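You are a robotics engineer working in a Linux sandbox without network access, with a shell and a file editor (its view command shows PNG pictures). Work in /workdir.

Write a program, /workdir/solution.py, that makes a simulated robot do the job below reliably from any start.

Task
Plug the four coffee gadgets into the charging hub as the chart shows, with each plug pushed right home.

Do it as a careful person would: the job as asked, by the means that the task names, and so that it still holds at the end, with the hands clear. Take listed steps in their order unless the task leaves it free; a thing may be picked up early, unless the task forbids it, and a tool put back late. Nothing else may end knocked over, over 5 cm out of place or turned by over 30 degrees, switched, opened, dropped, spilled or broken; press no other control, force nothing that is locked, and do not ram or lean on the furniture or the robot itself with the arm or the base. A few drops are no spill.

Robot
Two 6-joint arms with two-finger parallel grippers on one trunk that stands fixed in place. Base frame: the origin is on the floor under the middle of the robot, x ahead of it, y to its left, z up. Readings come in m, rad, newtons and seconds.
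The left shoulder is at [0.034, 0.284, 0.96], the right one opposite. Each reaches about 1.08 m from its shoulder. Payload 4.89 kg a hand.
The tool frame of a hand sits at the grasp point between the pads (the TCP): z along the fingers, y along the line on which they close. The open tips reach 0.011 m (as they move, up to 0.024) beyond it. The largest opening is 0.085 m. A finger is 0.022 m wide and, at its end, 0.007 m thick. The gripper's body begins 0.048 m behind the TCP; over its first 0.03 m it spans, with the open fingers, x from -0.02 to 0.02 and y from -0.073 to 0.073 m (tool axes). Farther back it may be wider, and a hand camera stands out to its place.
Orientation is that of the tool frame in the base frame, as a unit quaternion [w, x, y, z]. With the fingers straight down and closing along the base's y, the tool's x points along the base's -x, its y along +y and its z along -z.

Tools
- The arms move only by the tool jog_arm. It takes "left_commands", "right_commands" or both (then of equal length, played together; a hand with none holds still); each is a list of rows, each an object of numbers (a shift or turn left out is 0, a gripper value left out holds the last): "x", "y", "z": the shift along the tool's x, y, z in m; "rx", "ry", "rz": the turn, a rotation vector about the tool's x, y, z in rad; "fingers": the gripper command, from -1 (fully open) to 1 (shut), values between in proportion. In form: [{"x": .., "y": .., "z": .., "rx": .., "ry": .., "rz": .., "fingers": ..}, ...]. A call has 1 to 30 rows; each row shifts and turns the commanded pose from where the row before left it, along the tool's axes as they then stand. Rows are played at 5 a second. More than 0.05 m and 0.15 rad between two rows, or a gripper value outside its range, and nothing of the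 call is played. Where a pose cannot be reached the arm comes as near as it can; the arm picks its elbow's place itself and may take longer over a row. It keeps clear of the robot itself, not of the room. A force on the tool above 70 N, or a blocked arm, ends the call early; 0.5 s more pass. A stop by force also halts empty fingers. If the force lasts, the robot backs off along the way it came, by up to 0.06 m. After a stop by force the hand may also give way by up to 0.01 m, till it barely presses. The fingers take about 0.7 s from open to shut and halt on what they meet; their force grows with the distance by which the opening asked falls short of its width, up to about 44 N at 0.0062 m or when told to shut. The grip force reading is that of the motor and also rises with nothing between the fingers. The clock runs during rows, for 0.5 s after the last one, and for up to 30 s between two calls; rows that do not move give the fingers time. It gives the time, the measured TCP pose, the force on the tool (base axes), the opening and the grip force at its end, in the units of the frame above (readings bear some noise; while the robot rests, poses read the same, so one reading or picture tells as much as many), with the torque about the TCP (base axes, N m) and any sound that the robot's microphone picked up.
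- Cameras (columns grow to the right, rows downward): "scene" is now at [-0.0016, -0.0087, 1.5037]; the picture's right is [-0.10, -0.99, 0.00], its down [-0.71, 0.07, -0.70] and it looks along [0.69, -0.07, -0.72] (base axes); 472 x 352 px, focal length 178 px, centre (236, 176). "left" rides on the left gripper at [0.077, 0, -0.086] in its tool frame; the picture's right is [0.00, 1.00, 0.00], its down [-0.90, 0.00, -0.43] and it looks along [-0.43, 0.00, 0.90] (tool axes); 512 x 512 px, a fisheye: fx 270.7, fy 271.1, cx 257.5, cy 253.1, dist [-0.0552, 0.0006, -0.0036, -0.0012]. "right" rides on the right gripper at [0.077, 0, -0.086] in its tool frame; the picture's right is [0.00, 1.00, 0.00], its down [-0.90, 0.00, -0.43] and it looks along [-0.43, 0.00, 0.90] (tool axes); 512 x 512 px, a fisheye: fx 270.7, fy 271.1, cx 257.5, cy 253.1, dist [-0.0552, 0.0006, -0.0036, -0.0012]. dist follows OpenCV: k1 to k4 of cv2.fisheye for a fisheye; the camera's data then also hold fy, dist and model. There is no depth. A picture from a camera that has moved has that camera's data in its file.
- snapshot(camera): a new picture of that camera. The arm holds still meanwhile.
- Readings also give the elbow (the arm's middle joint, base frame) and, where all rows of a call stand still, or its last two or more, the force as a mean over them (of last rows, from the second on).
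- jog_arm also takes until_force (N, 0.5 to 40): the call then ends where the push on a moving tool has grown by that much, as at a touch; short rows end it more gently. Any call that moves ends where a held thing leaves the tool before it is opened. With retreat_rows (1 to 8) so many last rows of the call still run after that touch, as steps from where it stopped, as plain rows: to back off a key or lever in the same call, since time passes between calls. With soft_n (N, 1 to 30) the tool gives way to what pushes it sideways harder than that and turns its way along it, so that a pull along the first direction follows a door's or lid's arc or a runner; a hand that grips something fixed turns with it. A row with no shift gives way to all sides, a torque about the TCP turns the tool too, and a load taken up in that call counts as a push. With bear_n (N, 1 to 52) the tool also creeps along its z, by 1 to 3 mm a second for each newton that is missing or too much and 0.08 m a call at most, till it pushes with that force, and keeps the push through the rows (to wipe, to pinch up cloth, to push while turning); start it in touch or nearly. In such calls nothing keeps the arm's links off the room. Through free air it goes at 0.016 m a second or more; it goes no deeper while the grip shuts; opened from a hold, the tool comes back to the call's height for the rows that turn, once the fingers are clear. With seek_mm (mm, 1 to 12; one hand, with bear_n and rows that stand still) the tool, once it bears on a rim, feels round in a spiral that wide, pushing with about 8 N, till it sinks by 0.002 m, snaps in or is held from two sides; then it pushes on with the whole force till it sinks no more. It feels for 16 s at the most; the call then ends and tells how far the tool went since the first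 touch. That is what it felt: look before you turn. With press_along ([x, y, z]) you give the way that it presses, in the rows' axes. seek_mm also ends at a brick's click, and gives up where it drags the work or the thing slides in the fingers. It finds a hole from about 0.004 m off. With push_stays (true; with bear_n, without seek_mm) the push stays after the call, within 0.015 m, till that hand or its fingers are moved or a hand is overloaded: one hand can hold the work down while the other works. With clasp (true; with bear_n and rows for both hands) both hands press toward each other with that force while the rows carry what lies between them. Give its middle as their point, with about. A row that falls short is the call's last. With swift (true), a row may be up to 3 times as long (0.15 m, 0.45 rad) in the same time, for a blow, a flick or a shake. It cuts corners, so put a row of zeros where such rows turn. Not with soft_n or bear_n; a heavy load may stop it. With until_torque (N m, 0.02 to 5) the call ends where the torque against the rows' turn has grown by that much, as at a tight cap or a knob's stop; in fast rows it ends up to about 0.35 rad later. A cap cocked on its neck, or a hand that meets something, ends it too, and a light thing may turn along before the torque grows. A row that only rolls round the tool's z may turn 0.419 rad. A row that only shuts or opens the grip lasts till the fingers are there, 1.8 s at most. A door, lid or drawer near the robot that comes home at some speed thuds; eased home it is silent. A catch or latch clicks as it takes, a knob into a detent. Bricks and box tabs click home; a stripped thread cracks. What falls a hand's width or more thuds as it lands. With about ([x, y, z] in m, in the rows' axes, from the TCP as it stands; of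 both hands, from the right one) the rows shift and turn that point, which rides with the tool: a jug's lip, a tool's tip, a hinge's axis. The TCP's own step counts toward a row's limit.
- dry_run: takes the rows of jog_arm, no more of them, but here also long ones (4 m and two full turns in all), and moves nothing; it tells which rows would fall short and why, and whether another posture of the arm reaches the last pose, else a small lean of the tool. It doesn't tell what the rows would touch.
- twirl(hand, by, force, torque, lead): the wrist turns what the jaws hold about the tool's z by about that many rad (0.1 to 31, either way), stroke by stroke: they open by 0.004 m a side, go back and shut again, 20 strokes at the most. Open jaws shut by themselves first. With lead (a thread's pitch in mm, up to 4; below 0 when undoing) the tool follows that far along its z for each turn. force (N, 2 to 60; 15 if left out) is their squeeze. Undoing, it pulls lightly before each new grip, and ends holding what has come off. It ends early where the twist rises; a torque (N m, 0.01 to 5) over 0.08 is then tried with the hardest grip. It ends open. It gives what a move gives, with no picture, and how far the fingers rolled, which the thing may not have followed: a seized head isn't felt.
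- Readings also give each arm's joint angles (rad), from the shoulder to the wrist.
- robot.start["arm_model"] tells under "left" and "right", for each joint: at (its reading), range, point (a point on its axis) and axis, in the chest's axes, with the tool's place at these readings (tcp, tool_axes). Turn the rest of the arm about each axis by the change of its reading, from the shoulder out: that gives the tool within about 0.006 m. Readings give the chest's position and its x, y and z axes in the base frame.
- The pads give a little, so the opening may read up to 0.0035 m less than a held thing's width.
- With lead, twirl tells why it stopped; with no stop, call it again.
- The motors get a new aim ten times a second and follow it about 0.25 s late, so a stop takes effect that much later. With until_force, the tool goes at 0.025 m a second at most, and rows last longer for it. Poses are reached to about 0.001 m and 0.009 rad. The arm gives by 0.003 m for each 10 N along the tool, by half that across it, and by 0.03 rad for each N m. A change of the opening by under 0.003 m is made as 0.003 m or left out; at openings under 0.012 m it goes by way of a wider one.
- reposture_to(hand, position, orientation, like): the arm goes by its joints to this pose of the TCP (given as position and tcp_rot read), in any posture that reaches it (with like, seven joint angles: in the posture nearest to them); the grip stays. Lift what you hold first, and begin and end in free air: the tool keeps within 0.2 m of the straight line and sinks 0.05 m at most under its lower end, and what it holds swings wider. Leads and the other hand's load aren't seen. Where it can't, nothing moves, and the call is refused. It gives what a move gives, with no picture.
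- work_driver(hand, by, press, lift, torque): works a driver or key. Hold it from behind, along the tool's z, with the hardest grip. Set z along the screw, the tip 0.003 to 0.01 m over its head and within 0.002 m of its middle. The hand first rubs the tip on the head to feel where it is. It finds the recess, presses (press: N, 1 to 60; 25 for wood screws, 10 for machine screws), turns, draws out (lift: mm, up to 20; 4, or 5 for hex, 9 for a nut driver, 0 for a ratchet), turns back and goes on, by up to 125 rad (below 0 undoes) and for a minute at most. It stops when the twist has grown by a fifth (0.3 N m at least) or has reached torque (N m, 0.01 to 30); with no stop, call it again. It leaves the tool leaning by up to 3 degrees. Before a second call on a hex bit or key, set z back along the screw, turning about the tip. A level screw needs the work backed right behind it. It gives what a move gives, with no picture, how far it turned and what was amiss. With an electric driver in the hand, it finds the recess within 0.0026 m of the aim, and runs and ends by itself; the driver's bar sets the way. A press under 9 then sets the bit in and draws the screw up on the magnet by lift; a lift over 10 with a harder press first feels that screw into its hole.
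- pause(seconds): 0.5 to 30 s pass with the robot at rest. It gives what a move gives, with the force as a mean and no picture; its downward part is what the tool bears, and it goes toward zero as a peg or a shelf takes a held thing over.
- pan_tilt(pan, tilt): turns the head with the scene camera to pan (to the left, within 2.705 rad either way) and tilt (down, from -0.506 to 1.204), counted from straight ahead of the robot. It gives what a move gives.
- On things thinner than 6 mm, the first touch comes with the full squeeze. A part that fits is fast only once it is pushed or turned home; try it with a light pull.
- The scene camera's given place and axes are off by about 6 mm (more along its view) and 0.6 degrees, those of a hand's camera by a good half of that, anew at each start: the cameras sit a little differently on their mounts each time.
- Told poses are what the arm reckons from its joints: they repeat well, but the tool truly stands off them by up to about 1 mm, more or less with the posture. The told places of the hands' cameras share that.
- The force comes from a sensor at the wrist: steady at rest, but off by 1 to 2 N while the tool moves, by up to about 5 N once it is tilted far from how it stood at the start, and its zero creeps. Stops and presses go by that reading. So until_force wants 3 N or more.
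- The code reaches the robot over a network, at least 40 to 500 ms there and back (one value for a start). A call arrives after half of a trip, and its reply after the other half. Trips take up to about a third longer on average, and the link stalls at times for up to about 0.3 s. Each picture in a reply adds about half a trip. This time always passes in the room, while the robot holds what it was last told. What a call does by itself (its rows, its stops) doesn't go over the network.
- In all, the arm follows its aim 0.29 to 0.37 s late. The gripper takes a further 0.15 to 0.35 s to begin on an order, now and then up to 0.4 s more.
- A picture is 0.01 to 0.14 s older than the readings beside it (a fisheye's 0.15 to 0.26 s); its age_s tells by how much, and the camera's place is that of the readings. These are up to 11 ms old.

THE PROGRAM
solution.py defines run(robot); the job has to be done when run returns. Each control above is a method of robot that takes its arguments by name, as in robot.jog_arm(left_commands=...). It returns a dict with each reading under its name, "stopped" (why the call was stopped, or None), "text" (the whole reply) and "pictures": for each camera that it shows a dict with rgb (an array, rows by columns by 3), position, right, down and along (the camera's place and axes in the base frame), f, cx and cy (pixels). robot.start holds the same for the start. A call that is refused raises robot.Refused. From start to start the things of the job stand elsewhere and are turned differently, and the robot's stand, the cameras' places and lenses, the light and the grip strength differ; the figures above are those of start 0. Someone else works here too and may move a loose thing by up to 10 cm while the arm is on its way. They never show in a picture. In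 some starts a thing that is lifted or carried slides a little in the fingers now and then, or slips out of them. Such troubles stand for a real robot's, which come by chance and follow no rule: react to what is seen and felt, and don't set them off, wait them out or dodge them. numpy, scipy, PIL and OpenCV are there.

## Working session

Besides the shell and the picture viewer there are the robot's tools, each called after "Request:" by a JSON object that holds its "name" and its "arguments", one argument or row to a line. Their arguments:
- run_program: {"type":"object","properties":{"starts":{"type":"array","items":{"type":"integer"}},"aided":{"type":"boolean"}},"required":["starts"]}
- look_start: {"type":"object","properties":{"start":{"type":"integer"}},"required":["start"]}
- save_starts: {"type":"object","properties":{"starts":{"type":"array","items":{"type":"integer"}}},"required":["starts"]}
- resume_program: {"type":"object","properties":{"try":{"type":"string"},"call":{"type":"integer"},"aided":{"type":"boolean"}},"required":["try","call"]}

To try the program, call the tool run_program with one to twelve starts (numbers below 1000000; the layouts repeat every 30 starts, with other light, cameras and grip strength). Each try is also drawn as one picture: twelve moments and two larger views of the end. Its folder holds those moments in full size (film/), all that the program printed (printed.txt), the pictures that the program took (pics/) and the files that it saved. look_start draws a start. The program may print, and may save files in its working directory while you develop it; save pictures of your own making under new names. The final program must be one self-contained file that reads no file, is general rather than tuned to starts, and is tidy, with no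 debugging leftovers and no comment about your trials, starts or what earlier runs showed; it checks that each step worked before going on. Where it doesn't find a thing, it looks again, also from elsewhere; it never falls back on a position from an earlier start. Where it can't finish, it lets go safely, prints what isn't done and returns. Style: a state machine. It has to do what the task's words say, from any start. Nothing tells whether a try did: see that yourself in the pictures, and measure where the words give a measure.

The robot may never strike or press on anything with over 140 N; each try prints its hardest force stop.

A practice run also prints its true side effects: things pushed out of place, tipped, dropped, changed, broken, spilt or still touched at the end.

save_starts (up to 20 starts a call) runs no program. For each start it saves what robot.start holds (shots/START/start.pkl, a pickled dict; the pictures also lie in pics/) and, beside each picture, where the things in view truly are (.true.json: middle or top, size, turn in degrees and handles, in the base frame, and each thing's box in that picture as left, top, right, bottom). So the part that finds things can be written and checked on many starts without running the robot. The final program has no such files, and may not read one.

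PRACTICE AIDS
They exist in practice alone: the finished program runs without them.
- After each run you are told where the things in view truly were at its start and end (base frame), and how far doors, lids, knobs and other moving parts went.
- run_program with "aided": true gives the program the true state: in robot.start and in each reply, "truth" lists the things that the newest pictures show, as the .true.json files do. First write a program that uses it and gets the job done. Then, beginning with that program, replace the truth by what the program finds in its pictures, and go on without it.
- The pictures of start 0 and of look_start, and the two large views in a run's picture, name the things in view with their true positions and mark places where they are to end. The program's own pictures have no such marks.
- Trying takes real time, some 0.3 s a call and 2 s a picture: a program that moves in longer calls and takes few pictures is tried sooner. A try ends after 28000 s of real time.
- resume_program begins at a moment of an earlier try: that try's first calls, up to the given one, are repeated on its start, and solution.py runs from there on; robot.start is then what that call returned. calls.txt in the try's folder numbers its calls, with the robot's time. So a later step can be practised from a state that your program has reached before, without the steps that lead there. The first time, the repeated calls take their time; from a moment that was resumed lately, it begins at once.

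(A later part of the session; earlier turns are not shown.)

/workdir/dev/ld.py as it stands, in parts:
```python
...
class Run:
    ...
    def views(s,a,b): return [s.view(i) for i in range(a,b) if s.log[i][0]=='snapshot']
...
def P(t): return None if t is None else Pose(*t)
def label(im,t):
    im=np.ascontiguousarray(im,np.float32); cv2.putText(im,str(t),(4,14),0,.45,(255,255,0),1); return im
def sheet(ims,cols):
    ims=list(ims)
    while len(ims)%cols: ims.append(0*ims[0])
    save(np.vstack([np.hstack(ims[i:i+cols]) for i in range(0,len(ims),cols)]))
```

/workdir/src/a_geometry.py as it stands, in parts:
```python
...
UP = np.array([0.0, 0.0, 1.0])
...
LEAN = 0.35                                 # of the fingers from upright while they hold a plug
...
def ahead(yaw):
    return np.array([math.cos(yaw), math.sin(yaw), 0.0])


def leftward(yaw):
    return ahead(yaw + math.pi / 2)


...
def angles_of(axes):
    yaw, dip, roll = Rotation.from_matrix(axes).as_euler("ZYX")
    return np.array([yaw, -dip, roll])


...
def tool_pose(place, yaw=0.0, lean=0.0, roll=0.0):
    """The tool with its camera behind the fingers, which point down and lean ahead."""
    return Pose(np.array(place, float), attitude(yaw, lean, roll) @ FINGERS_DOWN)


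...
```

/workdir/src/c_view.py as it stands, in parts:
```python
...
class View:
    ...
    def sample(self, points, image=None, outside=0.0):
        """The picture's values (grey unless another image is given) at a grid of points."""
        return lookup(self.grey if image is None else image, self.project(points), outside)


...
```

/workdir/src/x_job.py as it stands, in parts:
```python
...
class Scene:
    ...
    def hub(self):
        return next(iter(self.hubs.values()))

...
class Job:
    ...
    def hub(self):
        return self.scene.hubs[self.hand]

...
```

```bash
cd /workdir && cat src/c_view.py src/g_plugs.py src/h_grasp.py src/y_run.py
```

```text
# ---------------------------------------------------------------- pictures

class View:
    """A picture of a hand's fisheye camera, without its colour cast and its mount's error."""

    def __init__(self, picture, correction):
        rgb = np.asarray(picture["rgb"], np.float32)
        lit = rgb[rgb.min(axis=2) > 25]
        cast = np.median(lit / lit.mean(axis=1, keepdims=True), axis=0) if len(lit) else 1.0
        self.rgb = (rgb / cast).astype(np.float32)
        self.grey = self.rgb.mean(axis=2)
        u, _, vt = np.linalg.svd(np.array([picture[k] for k in ("right", "down", "along")]).T)
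        self.told = Pose(np.array(picture["position"], float), u @ vt)
        self.focal = np.array([picture["f"], picture.get("fy", picture["f"])])
        self.centre = np.array([picture["cx"], picture["cy"]])
        self.lens = np.r_[np.array(picture["dist"], float)[::-1], 1.0]
        self.correct(correction)

    def correct(self, correction):
        self.pose = self.told @ Pose(correction[:3], Rotation.from_rotvec(correction[3:]).as_matrix())

    def project(self, points):
        local = (np.asarray(points) - self.pose.place) @ self.pose.axes
        radius = np.hypot(local[..., 0], local[..., 1]) + 1e-12
        angle = np.minimum(np.arctan2(radius, local[..., 2]), 1.5)
        scale = angle * np.polyval(self.lens, angle * angle) / radius
        return local[..., :2] * scale[..., None] * self.focal + self.centre

    def rays(self, pixels):
        flat = (np.asarray(pixels, float) - self.centre) / self.focal
        radius = np.linalg.norm(flat, axis=-1, keepdims=True) + 1e-12
        angle = radius
        for _ in range(10):
            angle = np.minimum(radius / np.polyval(self.lens, angle * angle), 1.5)
        local = np.concatenate([np.sin(angle) * flat / radius, np.cos(angle)], axis=-1)
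        return local @ self.pose.axes.T

    def sample(self, points, image=None, outside=0.0):
        """The picture's values (grey unless another image is given) at a grid of points."""
        return lookup(self.grey if image is None else image, self.project(points), outside)


def lookup(image, pixels, outside=0.0):
    pixels = pixels.astype(np.float32)
    return cv2.remap(image, pixels[..., 0], pixels[..., 1], cv2.INTER_LINEAR, borderValue=outside)


def chroma(rgb, colour):
    """How strongly each pixel shows a lead's colour; the wooden tray shows little of any."""
    return np.maximum(rgb @ np.array(COLOUR_WEIGHTS[colour], np.float32), 0.0)


def tint(rgb, colour):
    """The same, whether in light or in shade."""
    return chroma(rgb, colour) / (rgb.max(axis=-1) + 12.0)


def wall_grid(centre, yaw, across, heights, step):
    """Points of an upright plane as one facing it along yaw would see them in a picture."""
    right = np.arange(across[0], across[1] + step / 2, step)
    up = np.arange(heights[1], heights[0] - step / 2, -step)
    return centre - right[None, :, None] * leftward(yaw) + up[:, None, None] * UP


def match(image, template):
    """Normalised correlation, given at the place of the template's middle."""
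    scores = np.nan_to_num(cv2.matchTemplate(image, template, cv2.TM_CCOEFF_NORMED))
    rows, columns = template.shape[0] // 2, template.shape[1] // 2
    return np.pad(scores, ((rows, rows), (columns, columns)), constant_values=-1.0)


def vertex(before, at, after):
    """Where the parabola through three neighbouring values peaks, from the middle one."""
    bend = before - 2 * at + after
    return np.clip(0.5 * (before - after) / np.minimum(bend, -1e-9), -0.5, 0.5)


def peak(scores, grid):
    """The best score and the point of the grid where it lies, between the grid's steps."""
    row, column = np.unravel_index(np.argmax(scores[1:-1, 1:-1]), np.subtract(scores.shape, 2))
    row, column = row + 1, column + 1
    point = (grid[row, column]
             + vertex(*scores[row, column - 1:column + 2]) * (grid[0, 1] - grid[0, 0])
             + vertex(*scores[row - 1:row + 2, column]) * (grid[1, 0] - grid[0, 0]))
    return float(scores[row, column]), point


def correlation(first, second):
    first, second = first - first.mean(), second - second.mean()
    return float((first * second).sum() / (np.linalg.norm(first) * np.linalg.norm(second) + 1e-9))


def drawn(shade, half_width, half_height, step, blur):
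    """A template: shade(right, up) over a small rectangle, blurred as a picture is."""
    columns, rows = round(half_width / step), round(half_height / step)
    right, up = np.meshgrid(np.arange(-4 * columns, 4 * columns + 1) * step / 4,
                            np.arange(4 * rows, -4 * rows - 1, -1) * step / 4)
    fine = cv2.GaussianBlur(shade(right, up).astype(np.float32), (0, 0), 4 * blur / step)
    return np.ascontiguousarray(fine[::4, ::4])



# ---------------------------------------------------------------- the leads on the table

def plug_shade(kind, colour):
    def shade(forward, left):
        body = (np.abs(forward) < BODY_HALF + 0.0005) & (np.abs(left) < PLUG_WIDTH[kind] / 2 + 0.0008)
        tail = (forward < 0) & (np.abs(left) < 0.004) & (forward > -BODY_HALF - BOOT - 0.006)
        nose = (forward > 0) & (forward < BODY_HALF + NOSE) & (np.abs(left) < PLUG_WIDTH[kind] / 2 - 0.003)
        return np.select([body | tail, nose], [1.0, 0.6 if colour == "white" else 0.0])
    return shade


def patch(pose, forward, left):
    """A level grid of 1 mm steps round a pose, as a picture with the pose's heading to the right."""
    along, across = np.meshgrid(np.arange(forward[0], forward[1] + 0.0005, 0.001),
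                                np.arange(left[1], left[0] - 0.0005, -0.001))
    return pose.place + along[..., None] * ahead(pose.heading) + across[..., None] * leftward(pose.heading)


class TableMap:
    """Where a view shows each lead's colour on the table before the tray, in steps of 1 mm."""

    def __init__(self, view, hub, middle, half_size):
        self.view = view
        self.table = hub.place[2] - PORT_HEIGHT
        x, y = np.meshgrid(*(np.arange(-half, half, 0.001) for half in half_size))
        self.grid = np.dstack([middle[0] + x, middle[1] + y, np.full_like(x, self.table + 0.006)])
        rgb = view.sample(self.grid, view.rgb)
        forward, aside, _ = np.moveaxis(hub.inverse().apply(self.grid), 2, 0)
        seen = (forward < -TRAY_LIP) & (rgb.max(axis=2) > 12)
        on_table = seen & (forward > -TABLE_DEPTH) & (np.abs(aside) < TABLE_HALF_WIDTH)
        shows = {colour: (tint(rgb, colour) - 0.12) / 0.28 * seen for colour in HUES}
        pale = rgb.min(axis=2)
        pale = np.where(on_table, pale, np.median(pale))
        around = cv2.medianBlur(np.clip(pale, 0, 255).astype(np.uint8), 51)
        contrast = np.maximum(cv2.dilate(pale, np.ones((21, 21), np.uint8)) - around, 0.7 * around + 15.0)
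        shows["white"] = ((pale - around) / contrast - 0.2) / 0.6
        self.shows = {colour: np.clip(show, 0, 1).astype(np.float32) for colour, show in shows.items()}

    def at(self, image, points):
        return lookup(image, (points - self.grid[0, 0])[..., :2] / 0.001)

    def points(self, colour):
        """The places that show a colour, one for every 4 square mm."""
        return self.grid[::2, ::2][self.shows[colour][::2, ::2] > 0.5]

    def find_plugs(self, colour):
        """For each thick place of that colour: by kind of plug, the likeness and the pose."""
        show = self.shows[colour]
        bulk = cv2.GaussianBlur(show, (0, 0), 4.5)
        tops = (bulk > 0.55) & (bulk == cv2.dilate(bulk, np.ones((19, 19), np.uint8)))
        templates = {kind: drawn(plug_shade(kind, colour), 0.032, 0.015, 0.001, 0.001) for kind in PLUG_WIDTH}
        found = []
        for middle in self.grid[tops][np.argsort(-bulk[tops])[:8]]:
            middle[2] = self.table + AXIS_HEIGHT
            best = dict.fromkeys(templates, (-1.0, None))
            for yaw in np.arange(-math.pi, math.pi, math.pi / 30):
                grid = patch(Pose(middle, attitude(yaw)), (-0.046, 0.046), (-0.022, 0.022))
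                for kind, template in templates.items():
                    likeness, place = peak(match(self.at(show, grid), template), grid)
                    if likeness > best[kind][0]:
                        best[kind] = (likeness, Pose(place, attitude(yaw)))
            found.append(best)
        return found

    def trace(self, colour, plug):
        """Poses along the cable behind a plug, each facing the plug."""
        show = cv2.GaussianBlur(self.shows[colour], (0, 0), 1.2)
        bends = np.array([(first,) + 4 * (later,) for first in np.linspace(-0.6, 0.6, 25)
                          for later in np.linspace(-0.36, 0.36, 13)])
        place, yaw = plug.apply([-BODY_HALF - BOOT + 0.002, 0.0, 0.0]), plug.heading
        poses, lost = [], 0
        while lost < 8 and len(poses) < CABLE_LENGTH / TRACE_STEP:
            yaws = yaw + np.cumsum(bends, axis=1)
            paths = place - TRACE_STEP * np.cumsum(np.dstack([np.cos(yaws), np.sin(yaws), 0 * yaws]), axis=1)
            values = self.at(show, paths)
            best = np.argmax(values @ [1.0, 0.9, 0.7, 0.5, 0.4] - 0.7 * (bends ** 2).sum(axis=1))
            place, yaw = paths[best, 0], yaws[best, 0]
            poses.append(Pose(place, attitude(yaws[best, :2].mean())))
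            lost = lost + 1 if values[best, 0] < 0.25 else 0
        return poses[:len(poses) - lost]

    def crossings(self, colour, cable):
        """For each other lead that passes over a traced cable, the indices at which it does."""
        if len(cable) < 2:
            return {}
        places = np.array([pose.place for pose in cable])
        points = np.linspace(places[:-1], places[1:], 4, endpoint=False)
        own = self.at(self.shows[colour], points)
        over = {other: ((self.at(show, points) - own) > 0.5).any(axis=0) for other, show in self.shows.items()}
        return {other: np.flatnonzero(hits) for other, hits in over.items() if hits.any()}

    def centred(self, colour, pose):
        """The pose moved sideways onto the cable or plug of that colour, or None if none is near."""
        grid = patch(pose, (-0.006, 0.006), (-0.011, 0.011))
        weights = self.at(self.shows[colour], grid)
        if weights.sum() < 25:
            return None
        middle = np.average(grid.reshape(-1, 3), axis=0, weights=weights.ravel())
        return pose.shifted((middle - pose.place) @ pose.axes[:, 1] * pose.axes[:, 1])


def shows_plug(view, colour, socket):
    """Whether a view shows a plug's body of that colour before a socket."""
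    rgb = view.sample(patch(socket, (-0.024, -0.008), (-0.002, 0.002)), view.rgb)
    if colour == "white":
        return np.median(rgb.min(axis=2)) > 1.3 * np.median(view.grey)
    return np.median(tint(rgb, colour)) > 0.16


# ---------------------------------------------------------------- a plug's exact pose

def plug_edges(kind, colour, eye):
    """The edges of a plug that an eye sees, as pairs of points in the plug's frame."""
    corners = [(1, 1), (-1, 1), (-1, -1), (1, -1)] if kind == "flat" else [
        (1, 0.41), (0.41, 1), (-0.41, 1), (-1, 0.41), (-1, -0.41), (-0.41, -1), (0.41, -1), (1, -0.41)]
    outline = np.array(corners) * [PLUG_WIDTH[kind] / 2, PLUG_HEIGHT[kind] / 2]
    following = np.roll(outline, -1, axis=0)
    outward = (following - outline) @ [[0, -1], [1, 0]]
    faces_eye = ((eye[1:] - outline) * outward).sum(axis=1) > 0
    edges = [(np.r_[-BODY_HALF, corner], np.r_[BODY_HALF, corner])
             for corner in outline[faces_eye != np.roll(faces_eye, 1)]]
    for end in (-BODY_HALF, BODY_HALF):
        visible = faces_eye | (eye[0] / end > 1)
        edges += [(np.r_[end, a], np.r_[end, b]) for a, b in zip(outline[visible], following[visible])]
    if (kind, colour) == ("flat", "white"):
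        edges.append(([BODY_HALF + NOSE, 0.0055, 0.002], [BODY_HALF + NOSE, -0.0055, 0.002]))
    return np.array(edges)


def edge_strength(view, image, edges, places, axes):
    """How sharply the image changes across the edges, for each of many poses."""
    ends = view.project(np.einsum("nij,ekj->neki", axes, edges) + places[:, None, None])
    along = ends[:, :, 1] - ends[:, :, 0]
    length = np.linalg.norm(along, axis=-1)
    across = 0.7 * along[..., None, ::-1] * [1, -1] / (length[..., None, None] + 1e-9)
    points = ends[:, :, :1] + np.linspace(0.1, 0.9, 9)[:, None] * along[:, :, None]
    first, second = (lookup(image, (points + side * across).reshape(len(places), -1, 2)) for side in (1, -1))
    change = np.abs((first - second).reshape(points.shape[:3]).mean(axis=2))
    weight = length.mean(axis=0)
    return np.log1p(change / 4.0) @ weight / weight.sum()


def fit_plug(views, kind, colour, guess, spread):
    """The plug's pose near a guess, and how distinct its edges are there.

    spread tells how far the guess may be off, along and about each of the plug's axes.
    """
    evidence = [(view, chroma(view.rgb, colour), plug_edges(kind, colour, guess.inverse().apply(view.pose.place)))
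                for view in views]
    random = np.random.default_rng(0)
    mean, scatter = np.zeros(6), 1.5 * np.eye(6)
    for _ in range(16):
        trials = random.multivariate_normal(mean, scatter, 600)
        places = guess.apply((trials * spread)[:, :3])
        axes = guess.axes @ Rotation.from_rotvec((trials * spread)[:, 3:]).as_matrix()
        strength = np.mean([edge_strength(*each, places, axes) for each in evidence], axis=0)
        best = np.argsort(0.015 * (trials ** 2).sum(axis=1) - strength)[:40]
        mean = trials[best].mean(axis=0)
        scatter = 0.7 * np.cov(trials[best].T) + 0.3 * scatter
    change = mean * spread
    return guess @ Pose(change[:3], Rotation.from_rotvec(change[3:]).as_matrix()), float(strength[best].mean())


# ---------------------------------------------------------------- grasps

def grasp_pose(plug, table, lean=LEAN):
    """The tool with its finger tips on the table, on both sides of a plug or a cable."""
    pose = tool_pose(plug.place, plug.heading, lean)
    tips = FINGER_REACH * pose.axes[:, 2]
    pose.place[:2] -= tips[:2] + 0.004 * ahead(plug.heading)[:2]
    pose.place[2] = table - tips[2] + FINGER_HALF_WIDTH * abs(math.sin(lean)) + 0.0005
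    return pose


def gripper_outline():
    """Points on the outside of the nearly shut gripper, its camera and the wrist."""
    levels = [(0.024, 0.011, 0.022), (-0.012, 0.014, 0.026), (-0.025, 0.02, 0.045), (-0.07, 0.02, 0.067),
              (-0.095, 0.04, 0.042), (-0.16, 0.042, 0.042), (-0.25, 0.045, 0.045)]
    points = [(x * across, y * along, z) for z, across, along in levels for x in (-1, 1) for y in (-1, 1)]
    return np.vstack([points, CAMERA_MOUNT + 0.025 * np.array(list(itertools.product((-1, 1), repeat=3)))])


def room_before_tray(pose, hub, sockets):
    """The gap between the gripper and the tray, the hub and the gadgets."""
    points = hub.inverse().apply(pose.apply(gripper_outline()))
    front = np.where(points[:, 2] < TRAY_HEIGHT - PORT_HEIGHT + 0.003, -TRAY_LIP, 0.0)
    for socket in sockets:
        socket = hub.inverse() @ socket
        aside = points[:, 1] - socket.place[1]
        face = socket.place[0] - np.clip(aside, -0.065, 0.065) * math.tan(socket.heading)
        front = np.where(np.abs(aside) < 0.09, np.minimum(front, face), front)
    return float((front - points[:, 0]).min())


def crowding(litter, pose, width):
    """How many square mm of the litter are in the way of fingers that take this width at a pose."""
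    forward, left, _ = np.abs(pose.inverse().apply(litter) + [0.004, 0.0, 0.0]).T
    return 4.0 * np.sum((forward < FINGER_HALF_WIDTH + 0.004) & (left < width / 2 + FINGER_GAP + FINGER_THICKNESS))


def run(robot):
    job = Job(robot)
    state = job.orient
    while state is not None:
        try:
            state = state()
        except (Trouble, robot.Refused) as trouble:
            print(f"Trouble: {trouble}.")
            job.troubles += 1
            state = job.recover if job.troubles < MOST_TROUBLES else None
    job.finish()
```

```bash
cd /workdir && cat dev/hook.py dev/ld.py dev/story.py dev/plan.py dev/build.sh; ls runs | head -80; ls runs/016_start9 | head; nproc; free -g
```

```text
# ---- development hook
import pickle as _pickle, time as _time
def _pp(p): return None if p is None else (p.place.copy(), p.axes.copy())
class _Rec:
    def __init__(s, robot):
        s._r = robot; s.start = robot.start; s.Refused = robot.Refused; s.n = 0; s.log = []; s.pics = 0; s.marks = []
    def __getattr__(s, name):
        f = getattr(s._r, name)
        def call(**kw):
            r = f(**kw); s.n += 1; s.pics += name == 'snapshot'
            s.log.append((name, kw, {k: v for k, v in r.items() if k != 'text'}))
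            return r
        return call
    def mark(s, name, job, note=None):
        p = job.plug; S = job.scene; sh = job.shift
        s.marks.append((s.n, name, dict(hand=job.hand, plug=p and (p.kind, p.colour), lies=p and _pp(p.lies), held=_pp(job.held), socket=_pp(job.socket), note=note,
                                        shift=sh and (_pp(sh.hold), sh.width, sh.lean, _pp(sh.spot)),
                                        gadgets=[_pp(g.socket) for g in S.gadgets], home=[(q.kind, q.colour) for q in S.plugs if q.home])))
    def save(s, job):
        _pickle.dump((dict(s.start), s.log), open('log.pkl', 'wb')); S = job.scene
        _pickle.dump(({h: (job.arms.correction[h], S.hubs[h].place, S.hubs[h].heading) for h in S.hubs}, s.marks), open('cal.pkl', 'wb'))

def run(robot):
    t0 = _time.time()
    robot = _Rec(robot); job = Job(robot); state = job.orient; story = []
    try:
        while state is not None and _time.time() - t0 < 2700:
            name = state.__name__; robot.mark(name, job)
            if name in ('pick', 'catch'): story.append(('' if name == 'pick' else '~' if job.shift.width == CABLE_WIDTH else '>') + job.plug.kind[0] + job.plug.colour[0])
            try:
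                state = state()
            except (Trouble, robot.Refused) as trouble:
                story.append(f"[{robot.n} {name}: {str(trouble)[:70]}]"); robot.marks[-1][2]['note'] = str(trouble)
                job.troubles += 1
                state = job.recover if job.troubles < 8 else None
        robot.mark('finish', job); job.finish()
    finally:
        robot.save(job); print(' '.join(story), 'real', round(_time.time() - t0))
import sys,pickle,time,glob
for _f in sorted(glob.glob('/workdir/src/[a-w]_*.py')): exec(compile(open(_f).read(),_f,'exec'))
np.set_printoptions(suppress=True,precision=2,linewidth=170)
def lv(f,c=np.zeros(6)): return View(list(pickle.load(open(f,'rb'))['pictures'].values())[0],c)
def shots(run):
    st,log=pickle.load(open(f'/workdir/runs/{run}/log.pkl','rb'))
    return [(i+1,kw['camera'],r) for i,(n,kw,r) in enumerate(log) if n=='snapshot']
def truth(r):
    T=r.get('truth') or []
    return {t['name']:t for t in (T['things'] if isinstance(T,dict) else T)}
def save(im,f='/workdir/tmp/m.png'): cv2.imwrite(f,np.clip(im,0,255).astype(np.uint8)[...,::-1] if im.ndim==3 else np.clip(im,0,255).astype(np.uint8))
class Run:
    def __init__(s,run):
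        s.start,s.log=pickle.load(open(f'/workdir/runs/{run}/log.pkl','rb')); s.cal,s.marks=pickle.load(open(f'/workdir/runs/{run}/cal.pkl','rb'))
        s.hub={h:Pose(c[1],attitude(c[2])) for h,c in s.cal.items()}
        s.spans=[(m[0],(s.marks[i+1][0] if i+1<len(s.marks) else len(s.log)),m[1],m[2],(s.marks[i+1][2] if i+1<len(s.marks) else m[2])) for i,m in enumerate(s.marks)]
    def view(s,i):
        h=s.log[i][1]['camera']; v=View(s.log[i][2]['pictures'][h],s.cal[h][0] if h in s.cal else np.zeros(6)); v.hand=h; v.i=i; v.truth=truth(s.log[i][2]); return v
    def views(s,a,b): return [s.view(i) for i in range(a,b) if s.log[i][0]=='snapshot']
    def tool(s,i,h):
        while s.log[i][0]=='snapshot': i-=1
        r=s.log[i][2]; w,x,y,z=r[h+'_tcp_rot']; return Pose(np.array(r[h+'_position']),Rotation.from_quat([x,y,z,w]).as_matrix())
def P(t): return None if t is None else Pose(*t)
def label(im,t):
    im=np.ascontiguousarray(im,np.float32); cv2.putText(im,str(t),(4,14),0,.45,(255,255,0),1); return im
def sheet(ims,cols):
    ims=list(ims)
    while len(ims)%cols: ims.append(0*ims[0])
    save(np.vstack([np.hstack(ims[i:i+cols]) for i in range(0,len(ims),cols)]))
exec(open('/workdir/dev/ld.py').read())
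def mosaic(V,hy,step,z=0.746,half=0.66):
    x,y=np.meshgrid(np.arange(0.90,0.53,-step),np.arange(half,-half,-step),indexing='ij'); g=np.dstack([x,y+hy,0*x+z])
    near=np.argmin([abs(g[...,1]-v.pose.place[1]) for v in V],axis=0)
    im=np.choose(near[...,None],[v.sample(g,v.rgb) for v in V])
    return np.ascontiguousarray(im*min(2,85/np.median(im))),(lambda p:(int(round((hy+half-p[1])/step)),int(round((0.90-p[0])/step))))
def story(run,first=0,last=99,step=0.0026):
    R=Run(run); hy=R.hub['left'].place[1]; ims=[]
    idx=[i for i,s in enumerate(R.spans) if s[2]=='survey']
    for n,i in enumerate(idx):
        if not first<=n<last: continue
        a,b,name,m,m2=R.spans[i]; V=R.views(a,b)
        if len(V)<3: continue
        im,px=mosaic(V,hy,step); t=f'{run[9:]}.{n} @{a}'
        nxt=R.spans[i+2] if i+2<len(R.spans) else None
        if nxt and nxt[2] in('pick','catch'):
            m=nxt[3]; t+=f" {nxt[2]} {m['plug'][0][0]}{m['plug'][1][0]} {m['hand'][0]}"; L=P(m['lies'])
            cv2.line(im,px(L.apply([0.026,0,0])),px(L.apply([0.045,0,0])),(255,0,255),1)
            if m['shift']:
                h,w,l,s=m['shift']; s=P(s); cv2.circle(im,px(h[0]),6,(255,0,255),1)
                cv2.arrowedLine(im,px(s.apply([-0.023,0,0])),px(s.apply([0.023,0,0])),(255,255,0),1,tipLength=.3)
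        notes=[s[3]['note'] for s in R.spans[i+1:(idx[n+1] if n+1<len(idx) else None)] if s[3].get('note')]
        if notes: t+=' ! '+notes[0][-26:]
        ims.append(label(im,t))
    return ims
if __name__=='__main__':
    ims=[]; step=0.0026; cols=3
    for arg in sys.argv[1:]:
        if arg=='-z': step=0.00175; cols=2; continue
        run,*r=arg.split(':'); ims+=story(run,*map(int,r),step=step)
    sheet(ims,cols)
exec(open('/workdir/dev/ld.py').read())
_s=open('/workdir/src/x_job.py').read(); exec(compile(_s,'/workdir/src/x_job.py','exec'))
exec(open('/workdir/dev/layouts.py').read().split('\n',1)[1].replace("__name__=='__main__'","False"))
def scene_at(R,span):
    a,b,name,m,m2=span
    S=Scene(); S.hubs=R.hub; hy=S.hub.place[1]
    G=sorted([P(g) for g in m['gadgets']],key=lambda g:-g.place[1])
    S.gadgets=[Gadget('left' if g.place[1]>hy else 'right',g,None) for g in G]
    S.plugs=[Plug(c,k,i,S.gadgets[i],home=(k,c) in m['home']) for i,c in enumerate(['white','blue','red','green']) for k in PLUG_WIDTH]
    V=R.views(a,b); S.maps=[TableMap(v,R.hub[v.hand],v.pose.place,(0.18,0.4)) for v in V]; S.update(S.maps)
    return S,V
cd /workdir; cat src/[a-x]_*.py dev/hook.py > solution.py && python -c "exec(open('solution.py').read())" && date
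002_start1
004_start0
005_start0
006_start0
007_start0
008_start0
009_start0
010_start0
011_start0
012_start11
012_start19
012_start23
012_start8
013_start1
013_start10
013_start3
013_start4
014_start30
014_start32
014_start33
014_start35
014_start36
014_start37
014_start39
014_start42
014_start43
014_start44
014_start45
014_start46
015_start35
015_start47
015_start48
015_start50
015_start51
015_start52
015_start54
015_start55
015_start56
015_start57
015_start58
015_start59
016_start0
016_start10
016_start14
016_start16
016_start2
016_start20
016_start24
016_start9
cal.pkl
calls.txt
film
film.png
log.pkl
pics
printed.txt
solution.py
2
               total        used        free      shared  buff/cache   available
Mem:               3           0           3           0           0           3
Swap:              0           0           0
```

```bash
cd /workdir && python dev/story.py 016_start9 && cp tmp/m.png tmp/s9.png && python dev/story.py 016_start20 && cp tmp/m.png tmp/s20.png && python dev/story.py 016_start24 && cp tmp/m.png tmp/s24.png
```

```text
(no output)
```

View /workdir/tmp/s9.png

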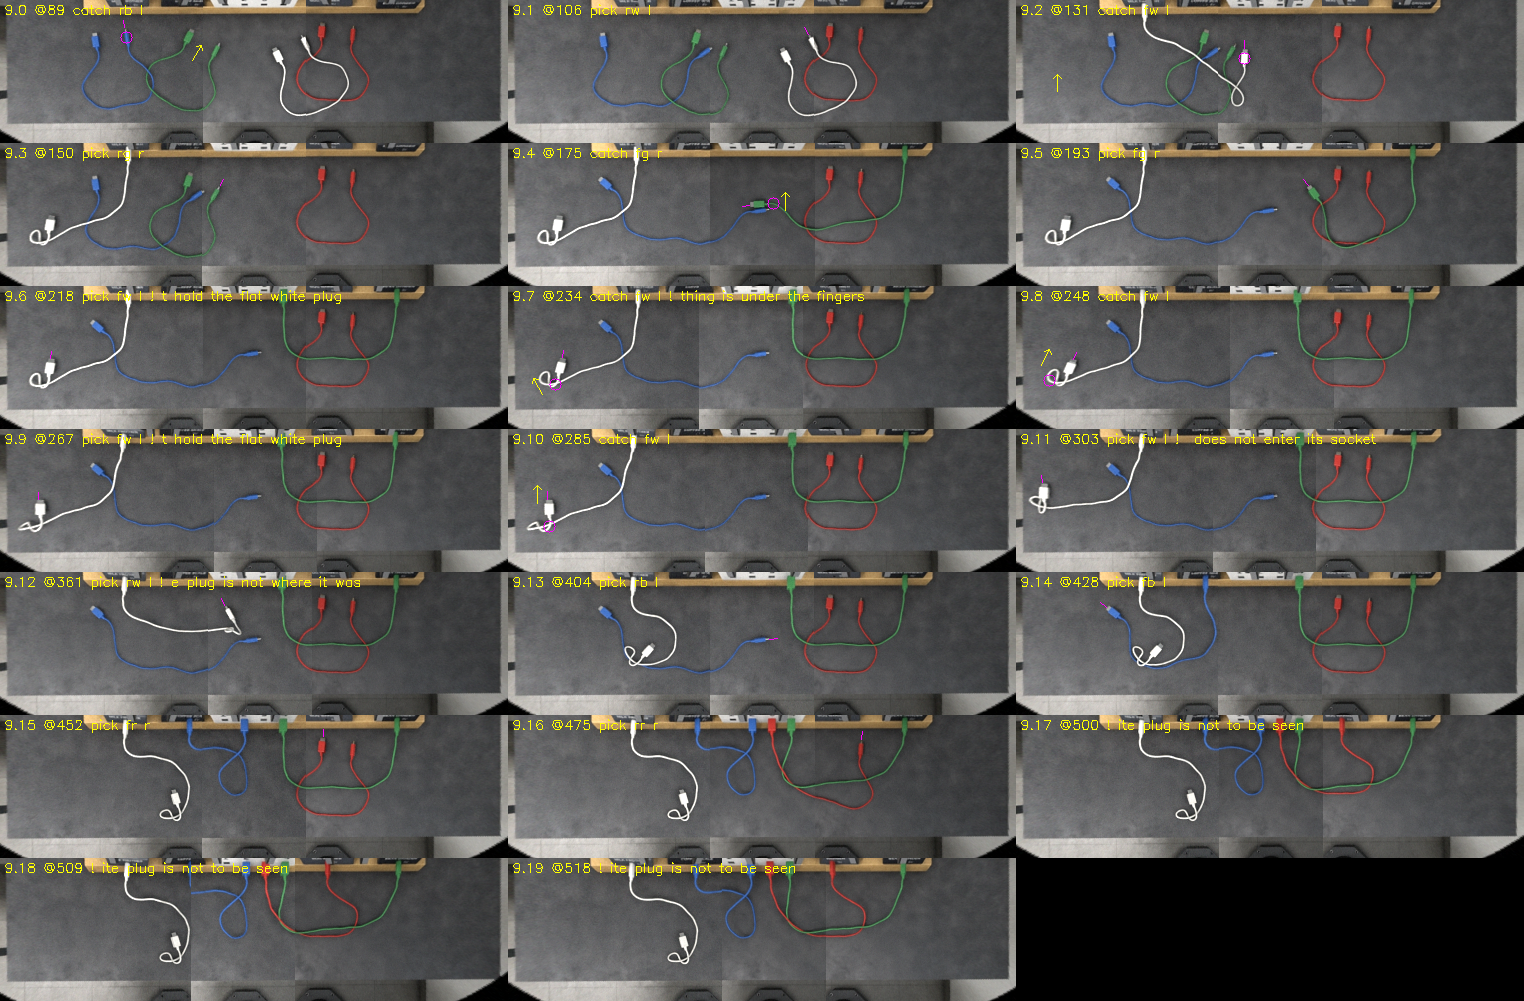

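View /workdir/tmp/s20.png

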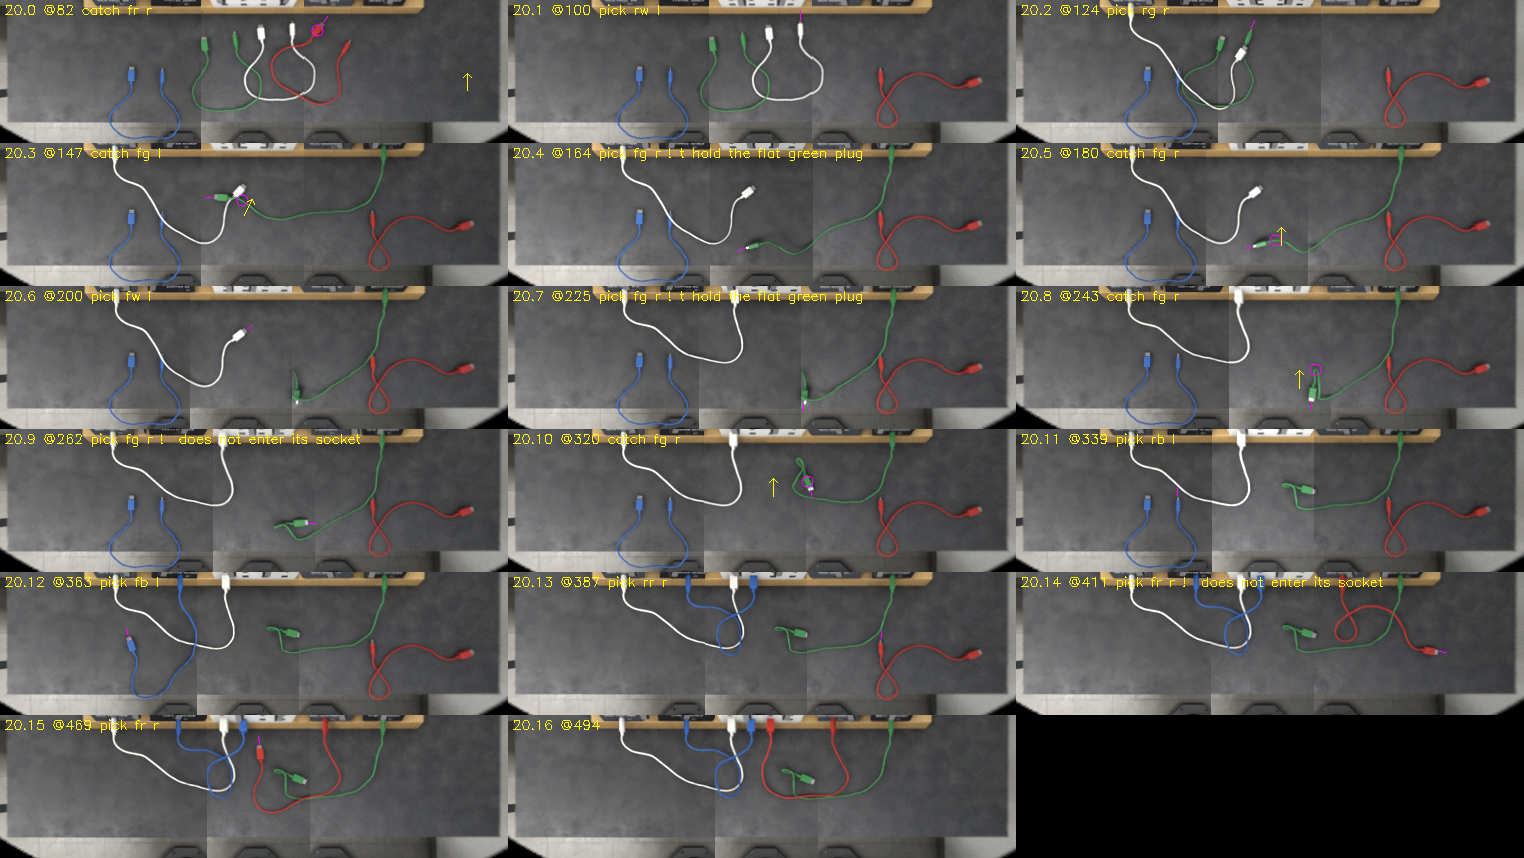

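View /workdir/tmp/s24.png

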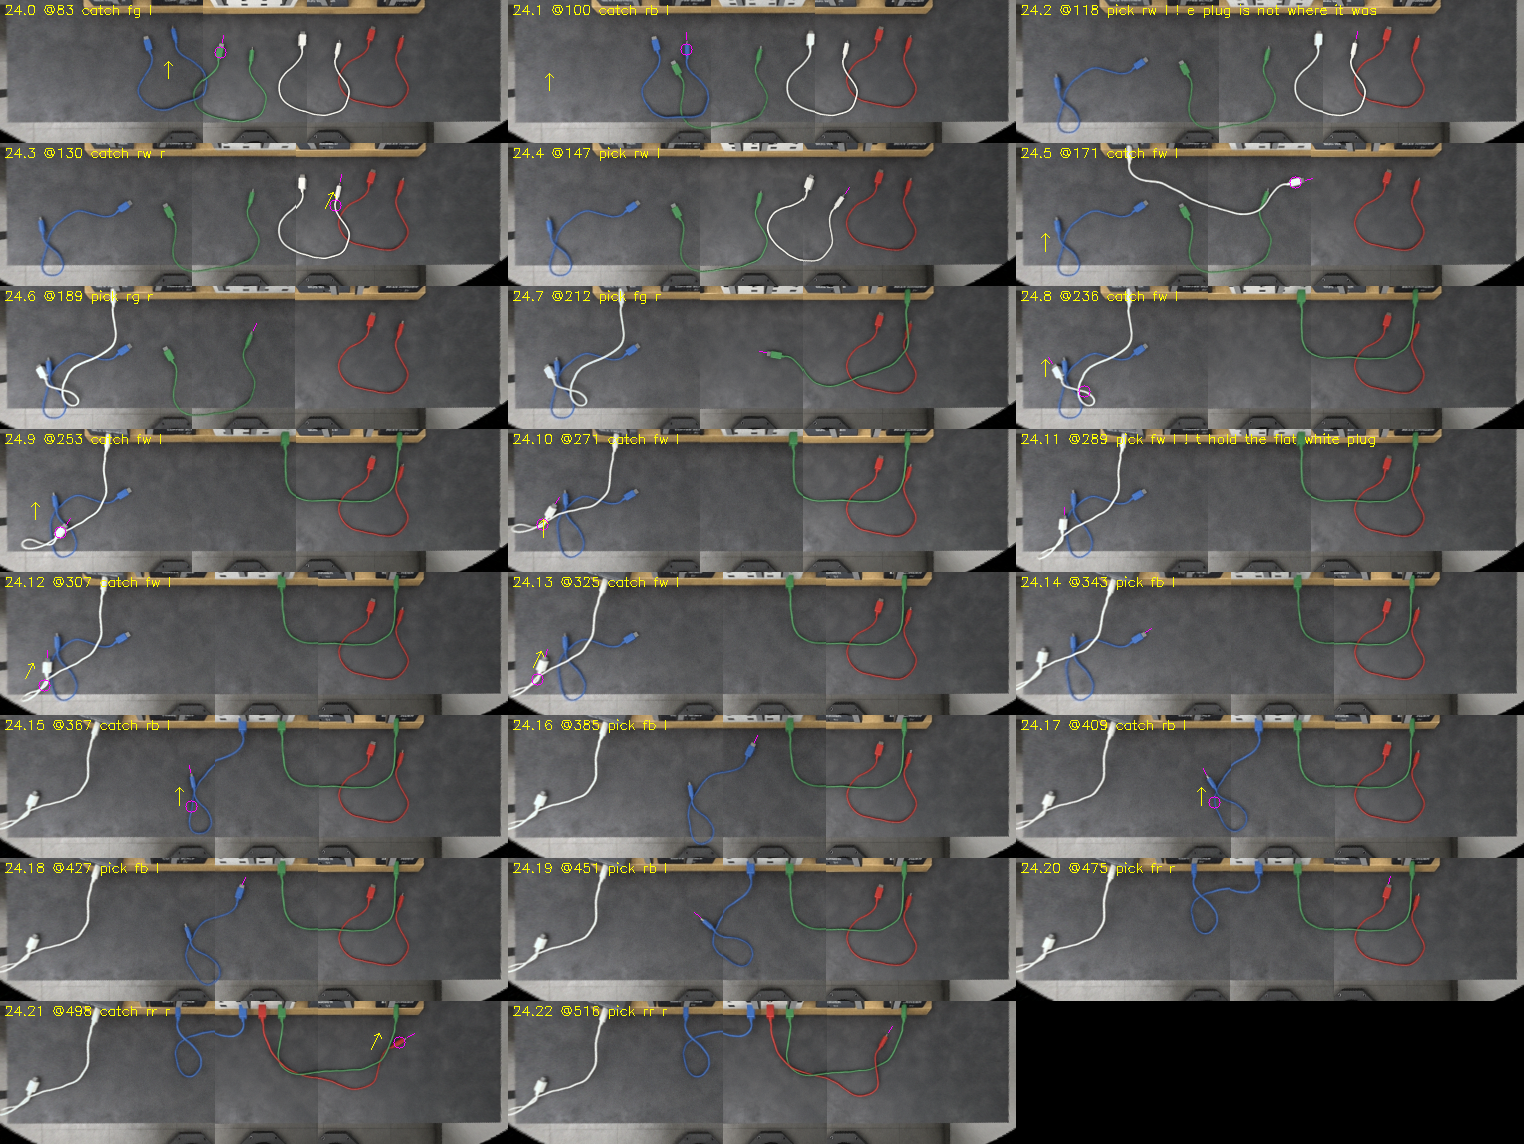

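```bash
cd /workdir && cat > /tmp/a.py <<'E'
exec(open('/workdir/dev/ld.py').read())
for run in [0,2,9,10,14,16,20,24]:
    R=Run(f'016_start{run}')
    print('start',run,'hub',R.hub['left'].place,round(R.hub['left'].heading,3))
    for a,b,name,m,m2 in R.spans:
        h=m['hand']
        if m.get('note') and 'hold' in m['note']:
            r=R.log[b-1][2]; print('  ',name,m['plug'],'opening',r[h+'_width'],'z',r[h+'_position'][2])
        if name=='push_home':
            taps=sum(1 for n,kw,r in R.log[a:b] if kw.get('until_force')==10)
            print('   ',m['plug'][0][0]+m['plug'][1][0],taps,end=';')
        for n,kw,r in R.log[a:b]:
            if r.get('stopped') and 'left the tool' in r['stopped']: print('\n   LEFT',name,m['plug'],r[h+'_width'],r['stopped'][:80])
    print()
E
python /tmp/a.py; cat dev/layouts.py
```

```text
start 0 hub [0.86 0.   0.79] -0.001
    rw 1;    rg 1;    fg 1;    fr 1;    rr 1;
start 2 hub [0.87 0.05 0.79] 0.0
    rg 1;    rw 1;   pick ('flat', 'white') opening 0.0112 z 0.7677
    fw 1;    fg 1;    rb 1;   catch ('flat', 'blue') opening 0.0 z 0.7702
    fb 1;    fr 1;    rr 1;
start 9 hub [0.86 0.   0.78] 0.006

   LEFT find_gadgets None 0.0496 stopped in row 3 (left hand): the held thing left the tool; the commanded pose i

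   LEFT find_gadgets None 0.0493 stopped in row 3 (right hand): the held thing left the tool; the commanded pose 
    rw 1;    rg 1;    fg 1;   pick ('flat', 'white') opening 0.0204 z 0.766
   pick ('flat', 'white') opening 0.0199 z 0.7667
    fw 11;    rb 1;    fb 1;    fr 1;    rr 1;
start 10 hub [ 0.87 -0.    0.79] -0.0
    rw 1;   catch ('flat', 'white') opening 0.0201 z 0.7639
    rg 1;    fg 1;    fw 1;    rb 1;    fb 1;    fr 1;    rr 1;
start 14 hub [ 0.86 -0.05  0.79] 0.003
    rw 1;    rg 1;    fg 1;    fw 1;    rb 1;    fb 1;    fr 1;    rr 1;
start 16 hub [ 0.87 -0.1   0.78] 0.003
    rw 1;    rg 1;    fg 1;    fw 1;    rb 1;    fb 1;    fr 1;    rr 1;
start 20 hub [ 0.86 -0.    0.79] -0.002
    rw 1;    rg 1;   pick ('flat', 'green') opening 0.0107 z 0.7662
    fw 1;   pick ('flat', 'green') opening 0.0111 z 0.7674
    fg 11;    rb 1;    fb 1;    rr 1;    fr 11;    fr 1;
start 24 hub [ 0.87 -0.    0.79] 0.004

   LEFT find_gadgets None 0.0504 stopped in row 4 (left hand): the held thing left the tool; the commanded pose i
    rw 1;    rg 1;    fg 1;   pick ('flat', 'white') opening 0.0199 z 0.7704
    fb 1;    fb 1;    fb 1;    rb 1;    fr 1;
exec(open('/workdir/dev/ld.py').read())
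import os
runs=[os.path.basename(r) for r in sorted(glob.glob('/workdir/runs/01[45]_*'),key=lambda r:int(r.split('start')[1])) if '014_start35' not in r]
def first_survey(R):
    a,b,name,m,m2=[s for s in R.spans if s[2]=='survey'][0]
    return R.views(a,b)
def mosaic(V,hy,step=0.0016,z=0.744):
    x,y=np.meshgrid(np.arange(0.88,0.53,-step),np.arange(0.5,-0.48,-step),indexing='ij'); g=np.dstack([x,y+hy,0*x+z])
    near=np.argmin([abs(g[...,1]-v.pose.place[1]) for v in V],axis=0)
    im=np.choose(near[...,None],[v.sample(g,v.rgb) for v in V])
    return im*min(2,85/np.median(im)),(lambda p:(int(round((hy+0.5-p[1])/step)),int(round((0.88-p[0])/step))))
if __name__=='__main__' and len(sys.argv)>1:
    ims=[]
    for run in runs[int(sys.argv[1]):int(sys.argv[2])]:
        R=Run(run); im,_=mosaic(first_survey(R),R.hub['left'].place[1],0.0013); ims.append(label(im,run))
    sheet(ims,2)
```

```bash
cd /workdir && cat > /tmp/a.py <<'E'
exec(open('/workdir/dev/ld.py').read())
ims=[]
for run in [0,2,9,10,14,16,20,24]:
    R=Run(f'016_start{run}'); out=[]
    for a,b,name,m,m2 in R.spans:
        h=m['hand']
        if name=='line_up':
            r=R.log[a-1][2]; H=P(m2['held']); T=tool_pose([0,0,0],0,LEAN); 
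            ang=angles_of((T@H).axes) if H is not None else None
            out.append(f"{m['plug'][0][0]}{m['plug'][1][0]} {r[h+'_width']*1000:.1f}")
            nxt=[s for s in R.spans if s[0]>=b and s[2]=='push_home'][:1]
            if nxt and nxt[0][3].get('note') or (run==2 and m['plug'][0]=='flat' and len(ims)<3):
                V=R.views(a,b)
                ims.append(label(cv2.resize(V[0].rgb[170:370,160:360],None,fx=1.8,fy=1.8),f"{run} {out[-1]} {np.round(ang,2)}"))
    print(run,out)
sheet(ims,3)
E
python /tmp/a.py
```

```text
0 ['rw 11.9', 'rg 11.9', 'fg 17.1', 'fr 17.1', 'rr 11.9']
2 ['rg 12.1', 'rw 12.1', 'fw 17.2', 'fg 16.8', 'rb 12.1', 'fb 16.8', 'fr 17.2', 'rr 12.1']
9 ['rw 12.0', 'rg 12.0', 'fg 16.8', 'fw 17.9', 'rw 10.9', 'rb 12.0', 'fb 16.8', 'fr 17.1', 'rr 12.0']
10 ['rw 12.1', 'rg 12.1', 'fg 17.0', 'fw 16.7', 'rb 12.1', 'fb 16.7', 'fr 17.0', 'rr 12.1']
14 ['rw 12.0', 'rg 12.0', 'fg 17.3', 'fw 16.8', 'rb 12.0', 'fb 16.8', 'fr 16.8', 'rr 11.5']
16 ['rw 12.1', 'rg 12.1', 'fg 17.3', 'fw 17.3', 'rb 12.1', 'fb 16.7', 'fr 17.3', 'rr 12.1']
20 ['rw 12.0', 'rg 11.5', 'fw 17.2', 'fg 16.8', 'rb 12.0', 'fb 16.8', 'rr 11.5', 'fr 17.2', 'fr 16.8']
24 ['rw 12.0', 'rg 12.0', 'fg 17.3', 'fb 16.8', 'fb 17.3', 'fb 17.3', 'rb 12.0', 'fr 16.8', 'rr 12.0']
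```

View /workdir/tmp/m.png

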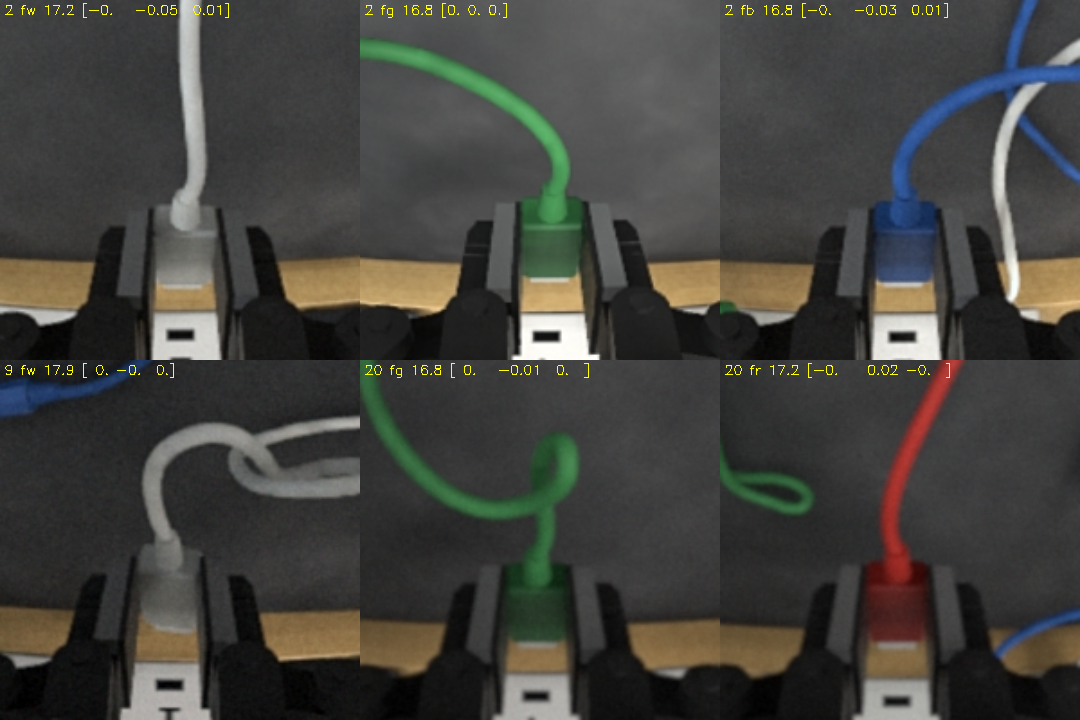

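```bash
cd /workdir && cat > /tmp/a.py <<'E'
exec(open('/workdir/dev/ld.py').read())
ims=[]
for run in [2,9,10,14,16,20,24]:
    R=Run(f'016_start{run}')
    for k,(a,b,name,m,m2) in enumerate(R.spans):
        h=m['hand']
        if name=='pick' and m['plug'][0]=='flat' and not m.get('note'):
            V=R.views(a,b); L=P(m2['lies']); ph=R.spans[k+3]
            g=L.place+np.arange(0.035,-0.035,-0.0004)[:,None,None]*ahead(L.heading)+np.arange(0.018,-0.018,-0.0004)[None,:,None]*leftward(L.heading)+0.004*UP
            T=V[0].truth; nm=[n for n in T if m['plug'][1] in n]
            t=[s for s in R.spans[k:k+4] if s[2]=='push_home']
            ok='OK' if t and not t[0][3].get('note') else 'NO'
            ims.append(label(np.hstack([V[0].sample(g,V[0].rgb)*1.3,V[1].sample(g,V[1].rgb)*1.3]),f"{run} {m['plug'][1][0]} {ok}"))
            if run==20 or len(ims)==1: print(run,m['plug'],ok,round(math.degrees(L.heading)),[(n,{k:v for k,v in T[n].items() if k not in('name','box')}) for n in nm if 'flat' in n or 'USB' in n] or list(T))
sheet(ims,8)
E
python /tmp/a.py
```

```text
2 ('flat', 'white') OK -91 [('flat white plug', {'centre': [0.793, 0.06, 0.745], 'size': [0.017, 0.011, 0.046], 'yaw': -2.0, 'tilt': 90, 'foot_top_z': [0.74, 0.751]})]
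20 ('flat', 'white') OK -53 [('flat white plug', {'centre': [0.772, 0.038, 0.745], 'size': [0.017, 0.011, 0.046], 'yaw': 38.0, 'tilt': 90, 'foot_top_z': [0.74, 0.751]})]
20 ('flat', 'green') NO -86 [('flat green plug', {'centre': [0.656, -0.119, 0.745], 'size': [0.017, 0.011, 0.046], 'yaw': 4.0, 'tilt': 90, 'foot_top_z': [0.74, 0.751]})]
20 ('flat', 'blue') OK 18 [('flat blue plug', {'centre': [0.71, 0.319, 0.745], 'size': [0.017, 0.011, 0.046], 'yaw': -71.0, 'tilt': 90, 'foot_top_z': [0.74, 0.751]})]
20 ('flat', 'red') NO -101 [('flat red plug', {'centre': [0.695, -0.415, 0.746], 'size': [0.017, 0.011, 0.046], 'yaw': 170.0, 'tilt': 90, 'foot_top_z': [0.74, 0.752]})]
20 ('flat', 'red') OK 6 [('flat red plug', {'centre': [0.799, -0.017, 0.746], 'size': [0.017, 0.011, 0.046], 'yaw': -83.0, 'tilt': 90, 'foot_top_z': [0.74, 0.751]})]
```

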